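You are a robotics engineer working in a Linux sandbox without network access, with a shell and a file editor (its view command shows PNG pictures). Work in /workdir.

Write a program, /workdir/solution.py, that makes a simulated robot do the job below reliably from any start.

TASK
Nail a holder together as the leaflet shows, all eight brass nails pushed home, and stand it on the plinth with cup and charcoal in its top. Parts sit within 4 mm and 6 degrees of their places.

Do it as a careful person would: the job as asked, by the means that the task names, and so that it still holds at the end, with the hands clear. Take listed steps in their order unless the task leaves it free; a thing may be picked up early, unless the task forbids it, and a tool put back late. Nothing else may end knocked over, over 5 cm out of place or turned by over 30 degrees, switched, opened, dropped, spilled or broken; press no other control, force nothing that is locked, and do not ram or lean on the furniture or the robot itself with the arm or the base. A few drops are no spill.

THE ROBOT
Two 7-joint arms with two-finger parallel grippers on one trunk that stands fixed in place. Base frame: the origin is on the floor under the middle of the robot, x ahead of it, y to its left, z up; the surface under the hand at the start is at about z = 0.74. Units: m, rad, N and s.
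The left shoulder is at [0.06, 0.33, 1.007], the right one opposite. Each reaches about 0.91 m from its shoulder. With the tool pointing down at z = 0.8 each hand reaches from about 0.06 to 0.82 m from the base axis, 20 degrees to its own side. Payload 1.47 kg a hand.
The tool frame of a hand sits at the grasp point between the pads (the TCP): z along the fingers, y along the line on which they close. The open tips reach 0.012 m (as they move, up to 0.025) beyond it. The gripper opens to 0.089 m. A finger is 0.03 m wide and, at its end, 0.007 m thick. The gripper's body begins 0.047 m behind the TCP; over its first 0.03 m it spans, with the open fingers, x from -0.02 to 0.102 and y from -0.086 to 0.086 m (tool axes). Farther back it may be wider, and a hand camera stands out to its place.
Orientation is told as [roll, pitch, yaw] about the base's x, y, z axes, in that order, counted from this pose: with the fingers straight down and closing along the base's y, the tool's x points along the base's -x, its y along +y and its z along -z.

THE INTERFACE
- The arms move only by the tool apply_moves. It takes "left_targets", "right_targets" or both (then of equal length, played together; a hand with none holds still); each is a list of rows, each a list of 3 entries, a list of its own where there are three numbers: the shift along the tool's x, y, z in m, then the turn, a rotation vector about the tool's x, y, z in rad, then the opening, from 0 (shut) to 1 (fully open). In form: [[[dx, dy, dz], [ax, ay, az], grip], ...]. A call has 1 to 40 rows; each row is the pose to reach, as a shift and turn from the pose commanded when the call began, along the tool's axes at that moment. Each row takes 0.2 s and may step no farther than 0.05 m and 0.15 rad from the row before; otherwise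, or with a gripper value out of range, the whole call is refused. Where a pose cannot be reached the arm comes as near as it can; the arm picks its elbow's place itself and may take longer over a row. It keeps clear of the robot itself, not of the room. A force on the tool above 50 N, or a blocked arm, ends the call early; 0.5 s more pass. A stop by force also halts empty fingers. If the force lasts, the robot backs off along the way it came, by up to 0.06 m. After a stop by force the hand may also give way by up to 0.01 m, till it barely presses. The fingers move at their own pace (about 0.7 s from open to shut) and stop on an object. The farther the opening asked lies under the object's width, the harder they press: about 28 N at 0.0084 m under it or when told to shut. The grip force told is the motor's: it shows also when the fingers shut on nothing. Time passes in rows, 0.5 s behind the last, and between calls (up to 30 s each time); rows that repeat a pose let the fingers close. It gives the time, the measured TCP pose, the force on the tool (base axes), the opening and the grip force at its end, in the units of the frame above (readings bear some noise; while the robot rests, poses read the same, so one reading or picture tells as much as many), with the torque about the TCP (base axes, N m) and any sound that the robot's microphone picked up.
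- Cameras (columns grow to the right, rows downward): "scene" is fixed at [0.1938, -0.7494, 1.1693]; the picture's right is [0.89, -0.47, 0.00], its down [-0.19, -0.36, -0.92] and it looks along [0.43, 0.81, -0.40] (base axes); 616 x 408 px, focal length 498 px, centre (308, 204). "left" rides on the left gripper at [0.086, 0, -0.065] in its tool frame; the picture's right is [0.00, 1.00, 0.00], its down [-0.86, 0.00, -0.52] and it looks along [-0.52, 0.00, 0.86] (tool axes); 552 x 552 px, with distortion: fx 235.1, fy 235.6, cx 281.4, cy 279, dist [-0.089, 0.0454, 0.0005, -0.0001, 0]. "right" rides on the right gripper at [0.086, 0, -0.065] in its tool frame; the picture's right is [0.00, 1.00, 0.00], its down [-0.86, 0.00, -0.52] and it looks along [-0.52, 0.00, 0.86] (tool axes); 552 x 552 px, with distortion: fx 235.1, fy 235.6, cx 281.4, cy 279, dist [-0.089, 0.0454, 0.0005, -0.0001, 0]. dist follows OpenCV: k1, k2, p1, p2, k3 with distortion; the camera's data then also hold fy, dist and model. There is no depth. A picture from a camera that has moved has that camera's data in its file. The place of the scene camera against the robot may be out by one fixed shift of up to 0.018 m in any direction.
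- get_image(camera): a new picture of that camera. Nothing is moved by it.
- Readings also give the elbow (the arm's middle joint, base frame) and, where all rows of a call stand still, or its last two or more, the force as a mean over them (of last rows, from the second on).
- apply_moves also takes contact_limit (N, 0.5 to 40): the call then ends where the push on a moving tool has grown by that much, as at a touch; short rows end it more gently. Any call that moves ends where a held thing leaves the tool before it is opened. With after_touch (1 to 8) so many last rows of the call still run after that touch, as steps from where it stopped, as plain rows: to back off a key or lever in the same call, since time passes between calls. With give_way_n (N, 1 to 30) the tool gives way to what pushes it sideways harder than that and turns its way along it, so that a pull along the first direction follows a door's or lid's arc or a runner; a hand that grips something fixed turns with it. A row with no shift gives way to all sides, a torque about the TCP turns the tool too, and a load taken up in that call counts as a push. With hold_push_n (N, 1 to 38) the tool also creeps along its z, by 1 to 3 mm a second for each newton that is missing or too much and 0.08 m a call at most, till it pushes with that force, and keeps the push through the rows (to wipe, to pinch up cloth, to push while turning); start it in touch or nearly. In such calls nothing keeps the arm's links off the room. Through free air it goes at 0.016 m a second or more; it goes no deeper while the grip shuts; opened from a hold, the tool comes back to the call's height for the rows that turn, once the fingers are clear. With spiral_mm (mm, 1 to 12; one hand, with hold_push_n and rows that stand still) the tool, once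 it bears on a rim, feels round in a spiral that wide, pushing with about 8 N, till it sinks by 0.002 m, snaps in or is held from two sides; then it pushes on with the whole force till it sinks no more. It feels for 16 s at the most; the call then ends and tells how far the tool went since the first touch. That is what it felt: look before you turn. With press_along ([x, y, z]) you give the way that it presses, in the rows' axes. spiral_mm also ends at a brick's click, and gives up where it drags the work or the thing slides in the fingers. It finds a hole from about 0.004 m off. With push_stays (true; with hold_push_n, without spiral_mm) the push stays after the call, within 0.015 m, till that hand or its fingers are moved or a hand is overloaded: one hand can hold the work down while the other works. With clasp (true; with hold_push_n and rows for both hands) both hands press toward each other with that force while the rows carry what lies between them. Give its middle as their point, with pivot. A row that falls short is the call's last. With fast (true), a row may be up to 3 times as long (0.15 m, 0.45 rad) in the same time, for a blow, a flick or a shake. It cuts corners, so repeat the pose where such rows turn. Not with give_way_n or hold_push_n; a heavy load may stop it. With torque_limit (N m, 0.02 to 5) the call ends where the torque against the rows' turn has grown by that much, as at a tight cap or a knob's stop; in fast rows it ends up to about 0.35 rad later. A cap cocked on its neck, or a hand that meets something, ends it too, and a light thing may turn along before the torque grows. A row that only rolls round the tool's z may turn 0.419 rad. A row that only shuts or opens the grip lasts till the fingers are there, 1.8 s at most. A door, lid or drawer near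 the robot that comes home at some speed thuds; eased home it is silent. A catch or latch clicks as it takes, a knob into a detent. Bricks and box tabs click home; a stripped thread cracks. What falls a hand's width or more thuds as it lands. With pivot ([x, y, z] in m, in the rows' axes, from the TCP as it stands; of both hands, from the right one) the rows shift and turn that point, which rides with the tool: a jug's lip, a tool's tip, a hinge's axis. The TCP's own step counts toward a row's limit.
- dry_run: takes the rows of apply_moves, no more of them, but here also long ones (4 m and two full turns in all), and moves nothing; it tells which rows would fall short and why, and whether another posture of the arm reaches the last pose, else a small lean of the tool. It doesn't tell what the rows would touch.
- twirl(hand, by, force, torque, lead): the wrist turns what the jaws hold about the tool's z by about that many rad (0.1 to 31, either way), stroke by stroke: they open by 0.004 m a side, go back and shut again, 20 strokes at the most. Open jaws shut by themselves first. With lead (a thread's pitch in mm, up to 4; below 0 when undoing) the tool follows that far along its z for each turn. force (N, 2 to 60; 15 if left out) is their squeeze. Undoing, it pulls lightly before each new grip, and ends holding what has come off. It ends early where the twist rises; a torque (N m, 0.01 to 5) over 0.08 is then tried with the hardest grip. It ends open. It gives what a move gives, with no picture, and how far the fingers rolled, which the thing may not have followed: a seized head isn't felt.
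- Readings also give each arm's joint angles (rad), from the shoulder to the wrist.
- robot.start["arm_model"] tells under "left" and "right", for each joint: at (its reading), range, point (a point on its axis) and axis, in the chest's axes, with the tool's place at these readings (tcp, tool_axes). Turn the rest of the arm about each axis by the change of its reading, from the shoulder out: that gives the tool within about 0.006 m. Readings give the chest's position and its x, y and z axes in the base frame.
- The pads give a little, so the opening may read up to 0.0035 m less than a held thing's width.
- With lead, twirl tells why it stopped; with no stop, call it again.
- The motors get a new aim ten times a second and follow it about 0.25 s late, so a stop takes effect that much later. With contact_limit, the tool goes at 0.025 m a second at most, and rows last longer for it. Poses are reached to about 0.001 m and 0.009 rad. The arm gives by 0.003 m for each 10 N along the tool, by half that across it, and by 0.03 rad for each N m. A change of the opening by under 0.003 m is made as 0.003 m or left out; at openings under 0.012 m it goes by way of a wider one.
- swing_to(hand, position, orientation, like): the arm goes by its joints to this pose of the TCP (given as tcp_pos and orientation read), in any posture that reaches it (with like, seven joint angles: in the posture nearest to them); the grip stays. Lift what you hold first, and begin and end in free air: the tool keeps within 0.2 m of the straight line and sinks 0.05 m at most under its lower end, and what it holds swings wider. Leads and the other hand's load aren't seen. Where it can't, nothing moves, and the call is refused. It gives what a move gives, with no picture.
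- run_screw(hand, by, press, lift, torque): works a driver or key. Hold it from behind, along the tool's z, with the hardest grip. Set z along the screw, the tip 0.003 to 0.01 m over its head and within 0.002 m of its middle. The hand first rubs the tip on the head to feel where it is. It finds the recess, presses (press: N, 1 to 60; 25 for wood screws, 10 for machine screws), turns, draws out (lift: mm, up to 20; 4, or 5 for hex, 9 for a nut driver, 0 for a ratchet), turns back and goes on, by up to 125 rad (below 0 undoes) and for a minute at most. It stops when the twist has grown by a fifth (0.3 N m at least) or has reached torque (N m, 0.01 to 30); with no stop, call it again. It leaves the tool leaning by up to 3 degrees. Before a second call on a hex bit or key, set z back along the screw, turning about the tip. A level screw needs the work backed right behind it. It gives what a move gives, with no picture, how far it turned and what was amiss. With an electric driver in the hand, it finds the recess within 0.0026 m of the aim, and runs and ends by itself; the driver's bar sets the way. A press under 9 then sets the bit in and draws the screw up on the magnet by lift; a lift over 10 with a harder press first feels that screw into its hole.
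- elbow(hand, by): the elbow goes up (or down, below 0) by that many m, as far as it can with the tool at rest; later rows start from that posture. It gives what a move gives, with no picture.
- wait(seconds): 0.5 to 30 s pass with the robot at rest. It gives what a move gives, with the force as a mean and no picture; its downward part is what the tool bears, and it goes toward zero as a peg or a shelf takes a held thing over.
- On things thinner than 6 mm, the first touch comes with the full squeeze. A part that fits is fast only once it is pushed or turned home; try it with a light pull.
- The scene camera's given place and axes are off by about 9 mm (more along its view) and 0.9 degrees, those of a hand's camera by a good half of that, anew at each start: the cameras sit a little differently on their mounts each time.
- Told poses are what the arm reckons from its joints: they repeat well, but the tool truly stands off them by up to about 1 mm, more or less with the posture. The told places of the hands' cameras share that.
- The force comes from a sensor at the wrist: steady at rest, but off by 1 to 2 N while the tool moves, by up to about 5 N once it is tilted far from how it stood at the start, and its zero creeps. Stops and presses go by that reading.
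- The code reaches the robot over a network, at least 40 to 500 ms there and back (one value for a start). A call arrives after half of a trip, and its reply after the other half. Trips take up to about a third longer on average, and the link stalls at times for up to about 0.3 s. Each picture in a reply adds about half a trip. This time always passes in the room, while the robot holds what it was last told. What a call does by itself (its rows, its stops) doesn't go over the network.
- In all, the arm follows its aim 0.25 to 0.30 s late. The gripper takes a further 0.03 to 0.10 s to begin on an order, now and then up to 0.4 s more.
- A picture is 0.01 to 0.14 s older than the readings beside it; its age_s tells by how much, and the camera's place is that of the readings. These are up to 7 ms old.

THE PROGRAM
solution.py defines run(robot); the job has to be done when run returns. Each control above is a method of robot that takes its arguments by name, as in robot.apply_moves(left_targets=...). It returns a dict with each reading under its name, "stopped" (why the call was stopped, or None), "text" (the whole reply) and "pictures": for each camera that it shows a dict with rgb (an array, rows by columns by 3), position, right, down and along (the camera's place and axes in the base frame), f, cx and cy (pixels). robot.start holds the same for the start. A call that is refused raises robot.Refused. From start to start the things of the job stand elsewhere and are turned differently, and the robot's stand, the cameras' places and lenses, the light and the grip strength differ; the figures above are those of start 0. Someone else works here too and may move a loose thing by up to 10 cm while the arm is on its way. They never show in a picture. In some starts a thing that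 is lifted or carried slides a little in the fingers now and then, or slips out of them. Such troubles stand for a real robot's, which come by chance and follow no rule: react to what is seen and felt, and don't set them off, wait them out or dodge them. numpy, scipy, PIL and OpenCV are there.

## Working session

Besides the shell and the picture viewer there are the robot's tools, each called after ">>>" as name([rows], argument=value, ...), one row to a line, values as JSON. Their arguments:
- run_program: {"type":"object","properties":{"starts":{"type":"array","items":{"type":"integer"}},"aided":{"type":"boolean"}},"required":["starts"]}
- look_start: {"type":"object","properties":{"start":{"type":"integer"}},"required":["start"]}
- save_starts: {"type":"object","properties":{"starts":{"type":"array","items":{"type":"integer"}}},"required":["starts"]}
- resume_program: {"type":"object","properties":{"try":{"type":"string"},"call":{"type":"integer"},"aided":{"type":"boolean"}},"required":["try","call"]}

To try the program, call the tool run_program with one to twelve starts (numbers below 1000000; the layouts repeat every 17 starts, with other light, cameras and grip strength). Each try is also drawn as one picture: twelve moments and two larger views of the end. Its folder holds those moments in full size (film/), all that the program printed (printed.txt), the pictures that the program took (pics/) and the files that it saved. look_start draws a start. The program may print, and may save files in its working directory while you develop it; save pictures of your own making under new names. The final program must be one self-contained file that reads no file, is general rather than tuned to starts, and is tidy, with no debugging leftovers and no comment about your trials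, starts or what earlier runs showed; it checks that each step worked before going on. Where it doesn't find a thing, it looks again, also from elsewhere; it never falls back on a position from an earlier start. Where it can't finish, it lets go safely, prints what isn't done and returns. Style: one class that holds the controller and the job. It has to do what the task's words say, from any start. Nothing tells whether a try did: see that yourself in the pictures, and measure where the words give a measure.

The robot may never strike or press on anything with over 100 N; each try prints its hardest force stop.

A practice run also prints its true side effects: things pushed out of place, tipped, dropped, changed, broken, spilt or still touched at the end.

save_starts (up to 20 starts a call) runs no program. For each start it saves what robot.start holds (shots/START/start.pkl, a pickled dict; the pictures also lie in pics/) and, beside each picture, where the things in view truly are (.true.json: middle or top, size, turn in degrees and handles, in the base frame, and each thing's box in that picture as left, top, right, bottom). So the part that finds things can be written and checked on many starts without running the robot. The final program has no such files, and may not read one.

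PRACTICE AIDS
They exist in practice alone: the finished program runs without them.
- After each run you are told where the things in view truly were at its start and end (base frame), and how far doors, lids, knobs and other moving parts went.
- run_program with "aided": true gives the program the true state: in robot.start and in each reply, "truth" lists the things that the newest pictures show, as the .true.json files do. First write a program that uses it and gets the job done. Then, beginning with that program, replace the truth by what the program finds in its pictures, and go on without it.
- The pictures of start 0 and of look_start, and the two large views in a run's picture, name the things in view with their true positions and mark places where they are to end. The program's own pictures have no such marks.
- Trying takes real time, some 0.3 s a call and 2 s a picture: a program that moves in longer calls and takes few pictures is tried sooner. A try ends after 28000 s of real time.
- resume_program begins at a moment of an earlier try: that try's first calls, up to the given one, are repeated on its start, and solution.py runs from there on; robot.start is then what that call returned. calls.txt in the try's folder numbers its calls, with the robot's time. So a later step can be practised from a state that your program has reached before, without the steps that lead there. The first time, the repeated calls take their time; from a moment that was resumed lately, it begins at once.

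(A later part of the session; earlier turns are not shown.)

```bash
cd /workdir && ls && wc -l src/*.py && cat dev/build.py dev/x_all.py dev/hooks.py
```

```text
dev
pics
runs
shots
solution.py
src
start0
tmp
   161 src/a_math.py
   143 src/b_shape.py
   137 src/c_parts.py
   222 src/d_view.py
   104 src/e_fallen.py
   103 src/e_nail.py
   135 src/e_ways.py
   350 src/f_job.py
   120 src/g_find.py
    76 src/h_handle.py
   231 src/i_carry.py
   116 src/j_work.py
  1898 total
import glob,sys,base64
src=''.join(open(f).read() for f in sorted(glob.glob('/workdir/src/[a-z]_*.py')))
if len(sys.argv)>1 and sys.argv[1]=='final':
    src=''.join(l for l in src.splitlines(True) if not l.rstrip().endswith('#dev'))
else:
    src+=open('/workdir/dev/hooks.py').read()
    for f in sys.argv[1:]:
        if f.endswith('.pkl'): src+='_STATE = (%r, %d)\n'%(base64.b64encode(open(f,'rb').read()).decode(),int(f[-8:-4]))
        else: src+=open(f).read()
open('/workdir/solution.py','w').write(src); compile(src,'solution.py','exec'); print('built',len(src.splitlines()))
def run(robot):
    self=_job(robot)
    try:
        self.done=globals().get("_DONE") or getattr(self,"done",0)
        for name,step,*a in self.steps()[self.done:]:
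            self.log('=== STEP',name)
            self.persist(step,*a); self.done+=1; self.save('after '+name)
        print('ALL DONE')
    except Trouble as e: print('FAILED',name,e)
    except Exception: print(name,_tb.format_exc()[-500:])
    print('real',round(_time.time()-_T0),'cpu',round(_time.process_time()))


import warnings; warnings.simplefilter('ignore')
import pickle as _pk, time as _time, sys, traceback as _tb
np.set_printoptions(suppress=True, linewidth=250)
_LOG = open('log.txt', 'w'); _T0 = _time.time(); _N = [0]
def _fmt(a):
    if isinstance(a, np.ndarray):
        if a.shape == (4, 4): return '<%s %s>' % (_fmt((a[:3, 3] / MM).round(1)), _fmt((Rotation.from_matrix(a[:3, :3]).as_euler('xyz') / DEG).round(1)))
        return '[' + ' '.join('%g' % round(float(x), 4) for x in a.ravel()) + ']'
    if isinstance(a, (float, np.floating)): return '%g' % round(float(a), 4)
    return str(a)
def _log(self, *a):
    _LOG.write('#%d %.0fs ' % (getattr(self.robot, 'n', 0), self.readings['clock']) + ' '.join(_fmt(x) for x in a) + '\n'); _LOG.flush()
def _trace(self, tag, hand):
    r = self.readings; m = self.measured(hand)
    extra = [l for l in r['text'].splitlines() if not l.startswith(('left_', 'right_', 'clock', 'chest', 'left joints', 'right joints'))]
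    self.log('  .', tag, hand[0], m @ DOWN, 'e', ((m[:3, 3] - self.aim[hand][:3, 3]) / MM).round(1), 'F', self.force(hand), 'w', round(self.width(hand) / MM, 1), r[hand + '_finger_force'], *(['q', self.joints(hand).round(1)] if tag == 'swing' else []), *[e.replace('the force on the tool changed by as much as was asked; the commanded pose now lies on the row\'s line, as far along as the tool got', 'CONTACT') for e in extra])
def _keep(self, hand, picture, view):
    p = dict(picture); p.update(cam=hand, name=sys._getframe(2).f_code.co_name + '<' + sys._getframe(3).f_code.co_name, camera=view.camera, tool=view.tool, width=view.width, truth=self.robot.truth, call=self.robot.n, aim=dict(self.aim), widths={h: self.width(h) for h in OTHER},
             things={k: v.pose for k, v in self.things.items()}, load={h: (l.name, l.pose) if l else None for h, l in self.load.items()})
    _pk.dump(p, open('p%03d.pkl' % _N[0], 'wb')); view.n = _N[0]; self.log('  . pic', _N[0], hand[0], p['name']); _N[0] += 1
Job.log, Job.trace, Job.keep = _log, _trace, _keep
class _Spy:
    def __init__(s, robot): s.r = robot; s.start = robot.start; s.Refused = robot.Refused; s.n = 0; s.truth = None
    def __getattr__(s, name):
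        def call(**k):
            out = getattr(s.r, name)(**k)
            s.n += 1
            if name == 'get_image': s.truth = out.get('truth')
            return out
        return call
import io as _io, base64 as _b64
def _named():
    d = {k: v for k, v in globals().items() if isinstance(v, SimpleNamespace) and k.isupper()}
    for k, v in KINDS.items():
        d['kind ' + k] = v
        for i, g in enumerate(v.all_grips): d['grip %s %d' % (k, i)] = g
    return d
def _save(self, label):
    ids = {id(v): k for k, v in _named().items()}
    class P(_pk.Pickler):
        def persistent_id(s, o): return ids.get(id(o))
    with open('state%04d.pkl' % self.robot.n, 'wb') as f: P(f).dump({k: v for k, v in vars(self).items() if k != 'robot'})
    self.log('=== STATE', self.robot.n, label)
def _restore(self, text, n):
    names = _named()
    class U(_pk.Unpickler):
        def persistent_load(s, k): return names[k]
    vars(self).update(U(_io.BytesIO(_b64.b64decode(text))).load()); self.robot.n = n
Job.save = _save
def _job(robot):
    if '_STATE' not in globals(): return Job(_Spy(robot))
    self = Job.__new__(Job); self.robot = _Spy(robot); _restore(self, *_STATE); return self
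```

```bash
cd /workdir && cat src/a_math.py src/b_shape.py src/c_parts.py
```

```text
import contextlib
import functools
import itertools
from types import SimpleNamespace

import cv2
import numpy as np
from scipy.ndimage import distance_transform_edt, map_coordinates
from scipy.spatial import ConvexHull
from scipy.spatial.distance import cdist
from scipy.spatial.transform import Rotation

MM = 0.001
DEG = np.pi / 180
LEFT, RIGHT = "left", "right"
OTHER = {LEFT: RIGHT, RIGHT: LEFT}
SIDE = {LEFT: 1, RIGHT: -1}


# Poses are 4 x 4 matrices.

def shift(x=0.0, y=0.0, z=0.0):
    pose = np.eye(4)
    pose[:3, 3] = x, y, z
    return pose


def at_mm(x=0.0, y=0.0, z=0.0):
    return shift(x * MM, y * MM, z * MM)


def turn(x=0.0, y=0.0, z=0.0):
    pose = np.eye(4)
    pose[:3, :3] = cv2.Rodrigues(np.array([x, y, z], float))[0]
    return pose


def turn_between(a, b):
    return turn(*unit(np.cross(a, b)) * np.arccos(np.clip(np.dot(a, b), -1, 1)))


def inverse(pose):
    out = np.eye(4)
    out[:3, :3] = pose[:3, :3].T
    out[:3, 3] = -pose[:3, 3] @ pose[:3, :3]
    return out


def rotvec(pose):
    return Rotation.from_matrix(pose[:3, :3]).as_rotvec()


def carry(pose, points):
    return np.asarray(points, float) @ pose[:3, :3].T + pose[:3, 3]


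def placed(pose, position):
    out = pose.copy()
    out[:3, 3] = position
    return out


def heading(pose):
    return np.arctan2(pose[1, 0], pose[0, 0])


def norm(v):
    return np.linalg.norm(v, axis=-1)


def unit(v):
    return v / np.maximum(norm(v), 1e-12)[..., None]


def dot(a, b):
    return (a * b).sum(-1)


def wrap(angle):
    return (angle + np.pi) % (2 * np.pi) - np.pi


DOWN, OVER, ON_EDGE = turn(y=np.pi), turn(x=np.pi), turn(x=np.pi / 2)


# Arm kinematics, from the model that the robot tells.

def arm_from(model, chest):
    tool = np.eye(4)
    tool[:3, :3] = Rotation.from_matrix(np.transpose(model["tool_axes"])).as_matrix()
    tool[:3, 3] = model["tcp"]
    return SimpleNamespace(at=np.array(model["at"]), range=np.array(model["range"]), tool=chest @ tool,
                           point=carry(chest, model["point"]), axis=unit(np.array(model["axis"]) @ chest[:3, :3].T))


def hinge(arm, joint, angles):
    """The motions of one joint turned by each of the angles."""
    out = np.tile(np.eye(4), (len(angles), 1, 1))
    skew = np.cross(np.eye(3), arm.axis[joint])
    out[:, :3, :3] += np.sin(angles)[:, None, None] * skew + (1 - np.cos(angles))[:, None, None] * (skew @ skew)
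    out[:, :3, 3] = arm.point[joint] - out[:, :3, :3] @ arm.point[joint]
    return out


def each(motions, point):
    return motions[:, :3, :3] @ point + motions[:, :3, 3]


def forward(arm, postures):
    """Tool poses, elbows and wrists for rows of joint angles."""
    change = np.atleast_2d(postures) - arm.at
    chain = list(itertools.accumulate((hinge(arm, j, change[:, j]) for j in range(7)), np.matmul))
    return chain[6] @ arm.tool, each(chain[2], arm.point[3]), each(chain[3], arm.point[4])


def longest(arm):
    return norm(arm.point[3] - arm.point[0]) + norm(arm.point[4] - arm.point[3])


def overreach(arm, pose):
    """By how much the arm is too short for a pose."""
    wrist, shoulder = carry(inverse(arm.tool), arm.point[4]), carry(inverse(pose), arm.point[0])
    return np.hypot(norm(shoulder[:2]) - norm(wrist[:2]), shoulder[2] - wrist[2]) - longest(arm)


def angle_about(axis, a, b):
    return np.arctan2(dot(np.cross(a, b), axis), dot(a, b) - dot(a, axis) * dot(b, axis))


def two_hinges(first, second, a, b, branch):
    """Angles about two axes at right angles that take a to b, and whether there are any."""
    along_first, along_second = dot(b, first), dot(a, second)
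    rest = dot(b, b) - along_first ** 2 - along_second ** 2
    between = (along_first[:, None] * first + along_second[:, None] * second
               + (branch * np.sqrt(np.maximum(rest, 0)))[:, None] * np.cross(first, second))
    return angle_about(first, between, b), angle_about(second, a, between), rest >= 0


def postures_for(arm, pose, count=180):
    """Rows of joint angles that reach the pose, spread over the arm's self-motion."""
    shoulder, elbow, wrist = arm.point[0], arm.point[3], arm.point[4]
    last = np.linspace(*arm.range[6], count) - arm.at[6]
    six = pose @ inverse(arm.tool) @ hinge(arm, 6, -last)
    upper, fore = shoulder - elbow, wrist - elbow
    cosine = (dot(upper, upper) + dot(fore, fore) - norm(each(six, wrist) - shoulder) ** 2) / (2 * norm(upper) * norm(fore))
    pick = np.repeat(np.flatnonzero(abs(cosine) < 1), 4)
    if not len(pick):
        return np.zeros((0, 7))
    six, q = six[pick], np.zeros((len(pick), 7))
    bend = angle_about(arm.axis[3], upper, fore)
    q[:, 6], q[:, 3] = last[pick], np.sign(bend) * np.arccos(cosine[pick]) - bend
    q[:, 5], q[:, 4], good = two_hinges(-arm.axis[5], -arm.axis[4], each(hinge(arm, 3, -q[:, 3]), shoulder) - wrist,
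                                        each(np.linalg.inv(six), shoulder) - wrist, np.resize([1, 1, -1, -1], len(q)))
    ball = (six @ hinge(arm, 5, -q[:, 5]) @ hinge(arm, 4, -q[:, 4]) @ hinge(arm, 3, -q[:, 3]))[:, :3, :3]
    q[:, 0], q[:, 1], _ = two_hinges(arm.axis[0], arm.axis[1], np.tile(arm.axis[2], (len(q), 1)),
                                     ball @ arm.axis[2], np.resize([1, -1], len(q)))
    rest = (hinge(arm, 1, -q[:, 1]) @ hinge(arm, 0, -q[:, 0]))[:, :3, :3] @ ball
    q[:, 2] = angle_about(arm.axis[2], arm.axis[1], rest @ arm.axis[1])
    middle = arm.range.mean(1)
    q = wrap(q + arm.at - middle) + middle
    return q[good & (q > arm.range[:, 0]).all(1) & (q < arm.range[:, 1]).all(1)]


# Shapes: corners, edges with the normals of their two faces, and convex solids as rows of planes.

def convex(corners):
    corners = np.array(corners, float) * MM
    hull = ConvexHull(corners)
    edges, faces = [], []
    for i, neighbours in enumerate(hull.neighbors):
        for k, j in enumerate(neighbours):
            if j > i and hull.equations[i, :3] @ hull.equations[j, :3] < 0.96:
                edges.append(np.delete(hull.simplices[i], k))
                faces.append(hull.equations[[i, j], :3])
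    return SimpleNamespace(corners=corners, edges=np.array(edges), faces=np.array(faces),
                           solids=[np.unique(hull.equations.round(5), axis=0)])


def box(x, y, z):
    return convex(list(itertools.product(x, y, z)))


def ring(outline, face):
    """The edges of a closed outline that runs anticlockwise round its material; face is 1 on top, -1 below."""
    corners = np.array(outline, float) * MM
    index = np.arange(len(corners))
    outward = unit(np.cross(np.roll(corners, -1, 0) - corners, [0, 0, 1]))
    return SimpleNamespace(corners=corners, edges=np.c_[index, np.roll(index, -1)], solids=[],
                           faces=np.stack([outward, np.tile([0.0, 0.0, face], (len(index), 1))], 1))


def filling(shape):
    """The same body without edges."""
    return SimpleNamespace(corners=shape.corners, edges=shape.edges[:0], faces=shape.faces[:0], solids=shape.solids)


def union(*shapes):
    first = np.cumsum([0] + [len(s.corners) for s in shapes])
    return SimpleNamespace(corners=np.vstack([s.corners for s in shapes]),
                           edges=np.vstack([s.edges + n for s, n in zip(shapes, first)]),
                           faces=np.vstack([s.faces for s in shapes]), solids=sum((s.solids for s in shapes), []))


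def joined(*parts):
    """Parts as one body, without the seams."""
    def bare(part):
        keep = gap_to(part.corners[part.edges].mean(1), union(*[p for p in parts if p is not part]).solids) > 0.6 * MM
        return SimpleNamespace(corners=part.corners, edges=part.edges[keep], faces=part.faces[keep], solids=part.solids)

    return union(*map(bare, parts))


def solids_at(shape, pose):
    back = inverse(pose)
    return [planes @ back for planes in shape.solids]


def moved(shape, pose):
    return SimpleNamespace(corners=carry(pose, shape.corners), edges=shape.edges,
                           faces=shape.faces @ pose[:3, :3].T, solids=solids_at(shape, pose))


def edge_samples(shape, spacing=3 * MM):
    """Points along the edges, with the edges' directions and faces."""
    start, end = shape.corners[shape.edges[:, 0]], shape.corners[shape.edges[:, 1]]
    counts = np.round(norm(end - start) / spacing).astype(int)
    edge = np.repeat(np.arange(len(counts)), counts)
    part = np.concatenate([(np.arange(n) + 0.7) / (n + 0.4) for n in counts])[:, None]
    return SimpleNamespace(points=start[edge] * (1 - part) + end[edge] * part, along=unit(end - start)[edge],
                           faces=shape.faces[edge], edge=edge, part=part)


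def hidden(eye, points, solids):
    """Which points have a solid between themselves and the eye."""
    out = np.zeros(len(points), bool)
    rays = points - eye
    for planes in solids:
        height, rate = planes[:, :3] @ eye + planes[:, 3] + 0.3 * MM, rays @ planes[:, :3].T
        crossing = -height / np.where(abs(rate) < 1e-12, 1e-12, rate)
        out |= np.where(rate <= -1e-12, crossing, 0).max(1) < np.where(rate > -1e-12, crossing, 1).min(1)
    return out


def grown(solids, margin):
    return [planes - [0, 0, 0, margin] for planes in solids]


def gap_to(points, solids):
    """A lower bound of each point's distance from the solids."""
    out = np.full(points.shape[:-1], np.inf)
    for planes in solids:
        out = np.minimum(out, (points @ planes[:, :3].T + planes[:, 3]).max(-1))
    return out


def tip_reach(width):
    """How far the finger tips stand beyond the TCP at an opening."""
    return np.sqrt(0.055 ** 2 - (width / 2 - 0.0085) ** 2) - 0.0298


def hand_shape(width, margin=0.0):
    """Fingers, knuckles and body of a hand, in its tool frame."""
    half, tip, m = width / 2 / MM, tip_reach(width) / MM, margin / MM
    parts = [convex([(x * a, y * b, z) for x, y, z in ((25 + m, 52 + m, m - 46), (37 + m, 52 + m, -150))
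                     for a in (-1, 1) for b in (-1, 1)])]
    for side in (-1, 1):
        parts.append(box((-16 - m, 16 + m), (side * (half - m), side * (half + 7 + m)), (tip - 55, tip + m)))
        parts.append(box((-9 - m, 9 + m), (side * half, side * (half + 14 + m)), (tip - 55, tip - 11 + m)))
        parts.append(convex([(x, side * y, z) for x in (-17 - m, 17 + m) for y, z in (
            (half - m, tip - 42 + m), (half + 19 + m, tip - 42 + m), (half * 0.8 + 52 + m, tip - 64 - half / 3 + m),
            (half * 0.8 + 52 + m, -85), (10, -85))]))
    return union(*parts)


@functools.lru_cache(None)
def whole_hand(width_mm):
    """A hand with its camera, its cable and the wrist."""
    return union(hand_shape(width_mm * MM), box((-62, -30), (-20, 20), (-123, -77)), box((30, 116), (-22, 22), (-122, -57)),
                 convex([(55 * np.cos(a), 55 * np.sin(a), z) for a in np.arange(8) * np.pi / 4 for z in (-150, -330)]))


def filled(corners):
    """Points all over a convex body."""
    pairs = np.array(list(itertools.combinations(corners, 2)))
    return np.vstack([corners] + [pairs[:, 0] * part + pairs[:, 1] * (1 - part) for part in (0.25, 0.5, 0.75)])


@functools.lru_cache(None)
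def hand_probes(width_mm):
    """Points that stand for the hand in its tool frame, and the room that each needs."""
    half, tip = width_mm / 2, tip_reach(width_mm * MM) / MM
    bodies = [(1.5, [(x * a, 50 * b, z) for x, z in ((20, -47), (23, -77)) for a in (-1, 1) for b in (-1, 0, 1)]),
              (3, [(x * a, y * b, z) for x, y, z in ((27, 49, -95), (37, 42, -150)) for a in (-1, 1) for b in (-1, 1)]),
              (2, list(itertools.product((-56, -35), (-16, 16), (-118, -80.5))))]
    for side in (-1, 1):
        bodies += [(0, [(a * x, side * y, z) for a in (-1, 1) for y in (half, half + 7) for x, z in ((13, tip), (15.5, tip - 4))]),
                   (0.5, list(itertools.product((-15.5, 15.5), (side * half, side * (half + 7)), (tip - 42, tip - 8)))),
                   (0.5, list(itertools.product((-9, 9), [side * (half + 13)], (tip - 42, tip - 10)))),
                   (2, [(a * x, side * y, z) for a in (-1, 1) for x, y, z in (
                       (16, half + 2, tip - 42), (16, half + 18, tip - 42), (9, half * 0.8 + 51, tip - 59 - half / 2.5))])]
    groups = [(room, filled(np.array(corners, float))) for room, corners in bodies]
    groups += [(24, [(89, 0, -82)]), (14, [(70, 0, -100), (52, 0, -112)]), (54, [(0, 0, z) for z in (-170, -210, -250)])]
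    return (np.vstack([points for _, points in groups]) * MM,
            np.concatenate([np.full(len(points), room) for room, points in groups]) * MM)


# The things, in mm. Panels, holder and bays have x toward the wide end, y across the holder and z up as they lie in the jig.

THICK = 7.5
FLARE, RISE = 0.083, 0.062
HOLE_X = 50


def half_width(x):
    return 41.6 + FLARE * x


def half_depth(x):
    return 28.2 + RISE * x


def slab(outline, low, high, fillings):
    top, bottom = ring([(x, y, high) for x, y in outline], 1), ring([(x, y, low) for x, y in outline], -1)
    faces = np.stack([top.faces[:, 0], np.roll(top.faces[:, 0], 1, 0)], 1)
    sharp = np.flatnonzero(dot(faces[:, 0], faces[:, 1]) < 0.9)
    uprights = SimpleNamespace(corners=np.vstack([top.corners, bottom.corners]), edges=np.c_[sharp, sharp + len(outline)],
                               faces=faces[sharp], solids=[])
    return union(top, bottom, uprights, *[filling(convex([(x, y, z) for x, y in part for z in (low, high)])) for part in fillings])


def panel_shape(end, half, horn, notch, narrow, wide):
    side = [(notch - end, -narrow), (-end, horn - half(-end)), (-end, -half(-end)),
            (end, -half(end)), (end, horn - half(end)), (end - notch, -wide)]
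    middle = [(x, s * half(x)) for x in (notch - end, end - notch) for s in (-1, 1)]
    return slab(side + [(x, -y) for x, y in side[::-1]], -THICK / 2, THICK / 2,
                [middle, side[1:5], [(x, -y) for x, y in side[1:5]]])


def jig_shape():
    def wall(x):
        return half_width(x) + 0.7

    parts = [ring([(-106, -149.4, 12), (88, -149.4, 12), (88, 149.4, 12), (-106, 149.4, 12)], 1),
             filling(box((-106, 88), (-149.4, 149.4), (0, 12)))]
    for y0, floor in ((75, 33.7), (-75, 21.4)):
        parts.append(convex([(x, y0 + s * (wall(x) + 10), z) for x in (-88, 88) for s in (-1, 1) for z in (12, floor - RISE * x)]))
        for s, (e, inner) in itertools.product((-1, 1), ((-1, 27.2), (1, 40.2))):
            def profile(x, thickness):
                low, top = floor - RISE * x, 97.4 + RISE * x
                return (0, low), (thickness, low), (thickness, top), (2.3, top), (0, top - 2.9)

            parts.append(convex([(x, y0 + s * (wall(x) + d), z) for x in (e * 63.6, e * 88) for d, z in profile(x, 10)]))
            parts.append(convex([(e * (80 + d), y0 + s * y, z) for y in (inner, wall(e * 80)) for d, z in profile(e * 84, 8)]))
    parts.append(convex([(x, 75 + s * (33.2 + FLARE * x - d), z - RISE * x) for x in (-48.9, 48.9) for s in (-1, 1)
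                         for d, z in ((0, 33.7), (0, 59.9), (2.9, 64.8))]))
    for e in (-1, 1):
        parts.append(convex([(e * x, 75 + s * wall(e * x), 33.7 - RISE * e * 80 + z) for s in (-1, 1)
                             for x, z in ((77, 0), (82.1, 0), (82.1, 13.4), (80, 13.4), (77, 7.6))]))
    return union(*parts)


def plinth_shape():
    half = [(46, -46), (46, -24.4), (39, -15.8), (39, 15.8), (46, 24.4), (46, 46)]
    base = slab(half + [(-x, -y) for x, y in half], 0, 17.5,
                [list(itertools.product(x, y)) for x, y in (((-39, 39), (-46, 46)), ((-46, 46), (24, 46)), ((-46, 46), (-46, -24)))])
    return union(base, convex([(a * (22 - d), b * (26 - d), z) for a in (-1, 1) for b in (-1, 1)
                               for d, z in ((0, 17.5), (0, 36.8), (2.7, 41.5))]))


def cup_shape():
    def rim(x, y, z):
        half = [(x, 4 - y), (x, y - 4), (x - 4, y), (4 - x, y)]
        return [(a, b, z) for a, b in half] + [(-a, -b, z) for a, b in half]

    top, foot = rim(28.2, 35.5, 40), rim(23.8, 30.4, 0)
    walls = [[(x * k, y * k, z) for x, y, z in (top[i], top[i - 1], foot[i], foot[i - 1]) for k in (0.975, 1)] for i in range(8)]
    return union(ring(top, 1), ring(foot, -1), ring(rim(23.2, 29.6, 0.8), 1),
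                 *[filling(convex(wall)) for wall in walls + [foot + rim(23.8, 30.4, 0.8)]],
                 *[box((s * 28.2, s * 42), (-19, 19), (39.3, 40.1)) for s in (-1, 1)])


def circle(radius, count):
    return [(radius * np.cos(a), radius * np.sin(a)) for a in np.arange(count) * 2 * np.pi / count]


def mouths(outline, *poses):
    """The edges of an opening at each pose in the upper face of a part, and likewise in its lower face."""
    edges = ring([(x, y, 0) for x, y in outline], 1)
    edges.faces[:, 0] = edges.faces[:, 1]
    return union(*[moved(edges, side @ pose) for pose in poses for side in (np.eye(4), OVER)])


KEYHOLE = [(-18.3, 0), (-13.5, 9), (-7, 13.6), (-3, 11), (7.5, 13.5), (15, 11.5), (21, 6.3), (23.4, 0)]
HOLES = np.array([(x, s * (half_width(x) - THICK / 2), THICK / 2) for x in (-HOLE_X, HOLE_X) for s in (-1, 1)]) * MM
FACE_PANEL = union(panel_shape(79, half_width, 6.4, 12.9, 15.5, 26.7), mouths(circle(1.4, 8), *[shift(*hole) for hole in HOLES]),
                   mouths(KEYHOLE + [(x, -y) for x, y in KEYHOLE[-2:0:-1]], at_mm(z=THICK / 2)))
SIDE_PANEL = union(moved(panel_shape(75.7, half_depth, 4.8, 10, 9.7, 17.5), ON_EDGE),
                   mouths(circle(1.4, 8), *[at_mm(x, 0, half_depth(x)) for x in (-HOLE_X, HOLE_X)]))
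JIG, PLINTH, CUP = jig_shape(), plinth_shape(), cup_shape()
CHARCOAL = slab(circle(16.7, 16), -8, 8, [circle(16.7, 16)])
NAIL_BLOCK = box((-40, 40), (-75, 75), (0, 13))
SLOTTED_BLOCK = box((-50, 50), (-42, 42), (0, 28))
RACK = box((-43, 43), (-110, 110), (0, 19.5))
STANDS = {"rack": (RACK, "keyhole panel"), "slotted block": (SLOTTED_BLOCK, "side panel")}
LEAFLET = union(convex([(x, y, z) for y in (-211, 211) for x, z in ((0, 1), (148, 265), (151, 264), (3, 0))]),
                filling(convex([(x, y, z) for y in (-200, 200) for x, z in ((3, 0), (149, 262), (153, 262), (195, 0))])))

# The table top round the jig, which is screwed to it, and what borders on it: the wall and the next bench.
TABLE_TOP = 0.74
TABLE = np.array([(-0.23, -0.52), (0.3, 0.46)])
HANDY = 0.42, -0.08
BORDERS = union(box((295, 400), (-900, 900), (0, 900)), box((-300, 300), (550, 900), (0, 60)), box((-300, 300), (720, 900), (0, 280)))

# Places: the panels in the holder, the holder in the bays and on the plinth, the cup in the holder.
SIDE_PLACES = [shift(y=s * (half_width(0) - THICK / 2) * MM) @ turn(z=s * np.arctan(FLARE)) for s in (-1, 1)]
FACE_PLACE = shift(z=(half_depth(0) + THICK / 2) * MM) @ turn(y=-np.arctan(RISE))
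BAY_A, BAY_B = shift(0, 75 * MM, 62 * MM), shift(0, -75 * MM, 62 * MM)
ON_PLINTH = shift(z=96.5 * MM) @ turn(y=-90 * DEG)
CUP_PLACE = turn(y=90 * DEG) @ shift(z=(66 - 39.3) * MM)
SIDES = union(*[moved(SIDE_PANEL, place) for place in SIDE_PLACES])
TROUGH = joined(SIDES, moved(FACE_PANEL, FACE_PLACE))
HOLDER = joined(TROUGH, moved(FACE_PANEL, OVER @ FACE_PLACE))

# How the loose things rest, above the table top.
SIDE_REST = shift(z=40.3 * MM) @ turn(y=-np.arctan(RISE))
FACE_REST = shift(z=23.6 * MM)
CHARCOAL_REST = shift(z=8 * MM)

# The hands.
WIDE_OPEN = 0.0888
LIMB = convex([(x, y, z) for x, y in circle(55, 8) for z in (-35, 360)])
EYE = np.array([0.086, 0, -0.065])
SIGHT = unit(np.array([-0.3, 0, 1]))
AROUND = np.array([(x, y, 0) for x, y in circle(15 * MM, 6)])

# A nail as balls (x, y, z, radius), with its origin in the middle of the head and z toward the point.
NAIL_LENGTH, HEAD_RADIUS, HEAD_HALF = 20 * MM, 4.5 * MM, 2 * MM
NAIL_POINT = np.array([0, 0, NAIL_LENGTH])
NAIL_BALLS = np.array([(0, 0, z, min(1.05, 0.3 * (20 - z))) for z in np.linspace(2.5, 19, 18)] + [(0, 0, 0.2, 2.1)]
                      + [(x, y, 1.1, 1.5) for x, y in circle(3.15, 14)] + [(x, y, 0.3, 1.9) for x, y in circle(2.1, 7)]) * MM
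NAIL = union(convex([(x, y, z) for x, y in circle(4.5, 12) for z in (-1.5, 2)]), box((-1, 1), (-1, 1), (2, 20)))
```

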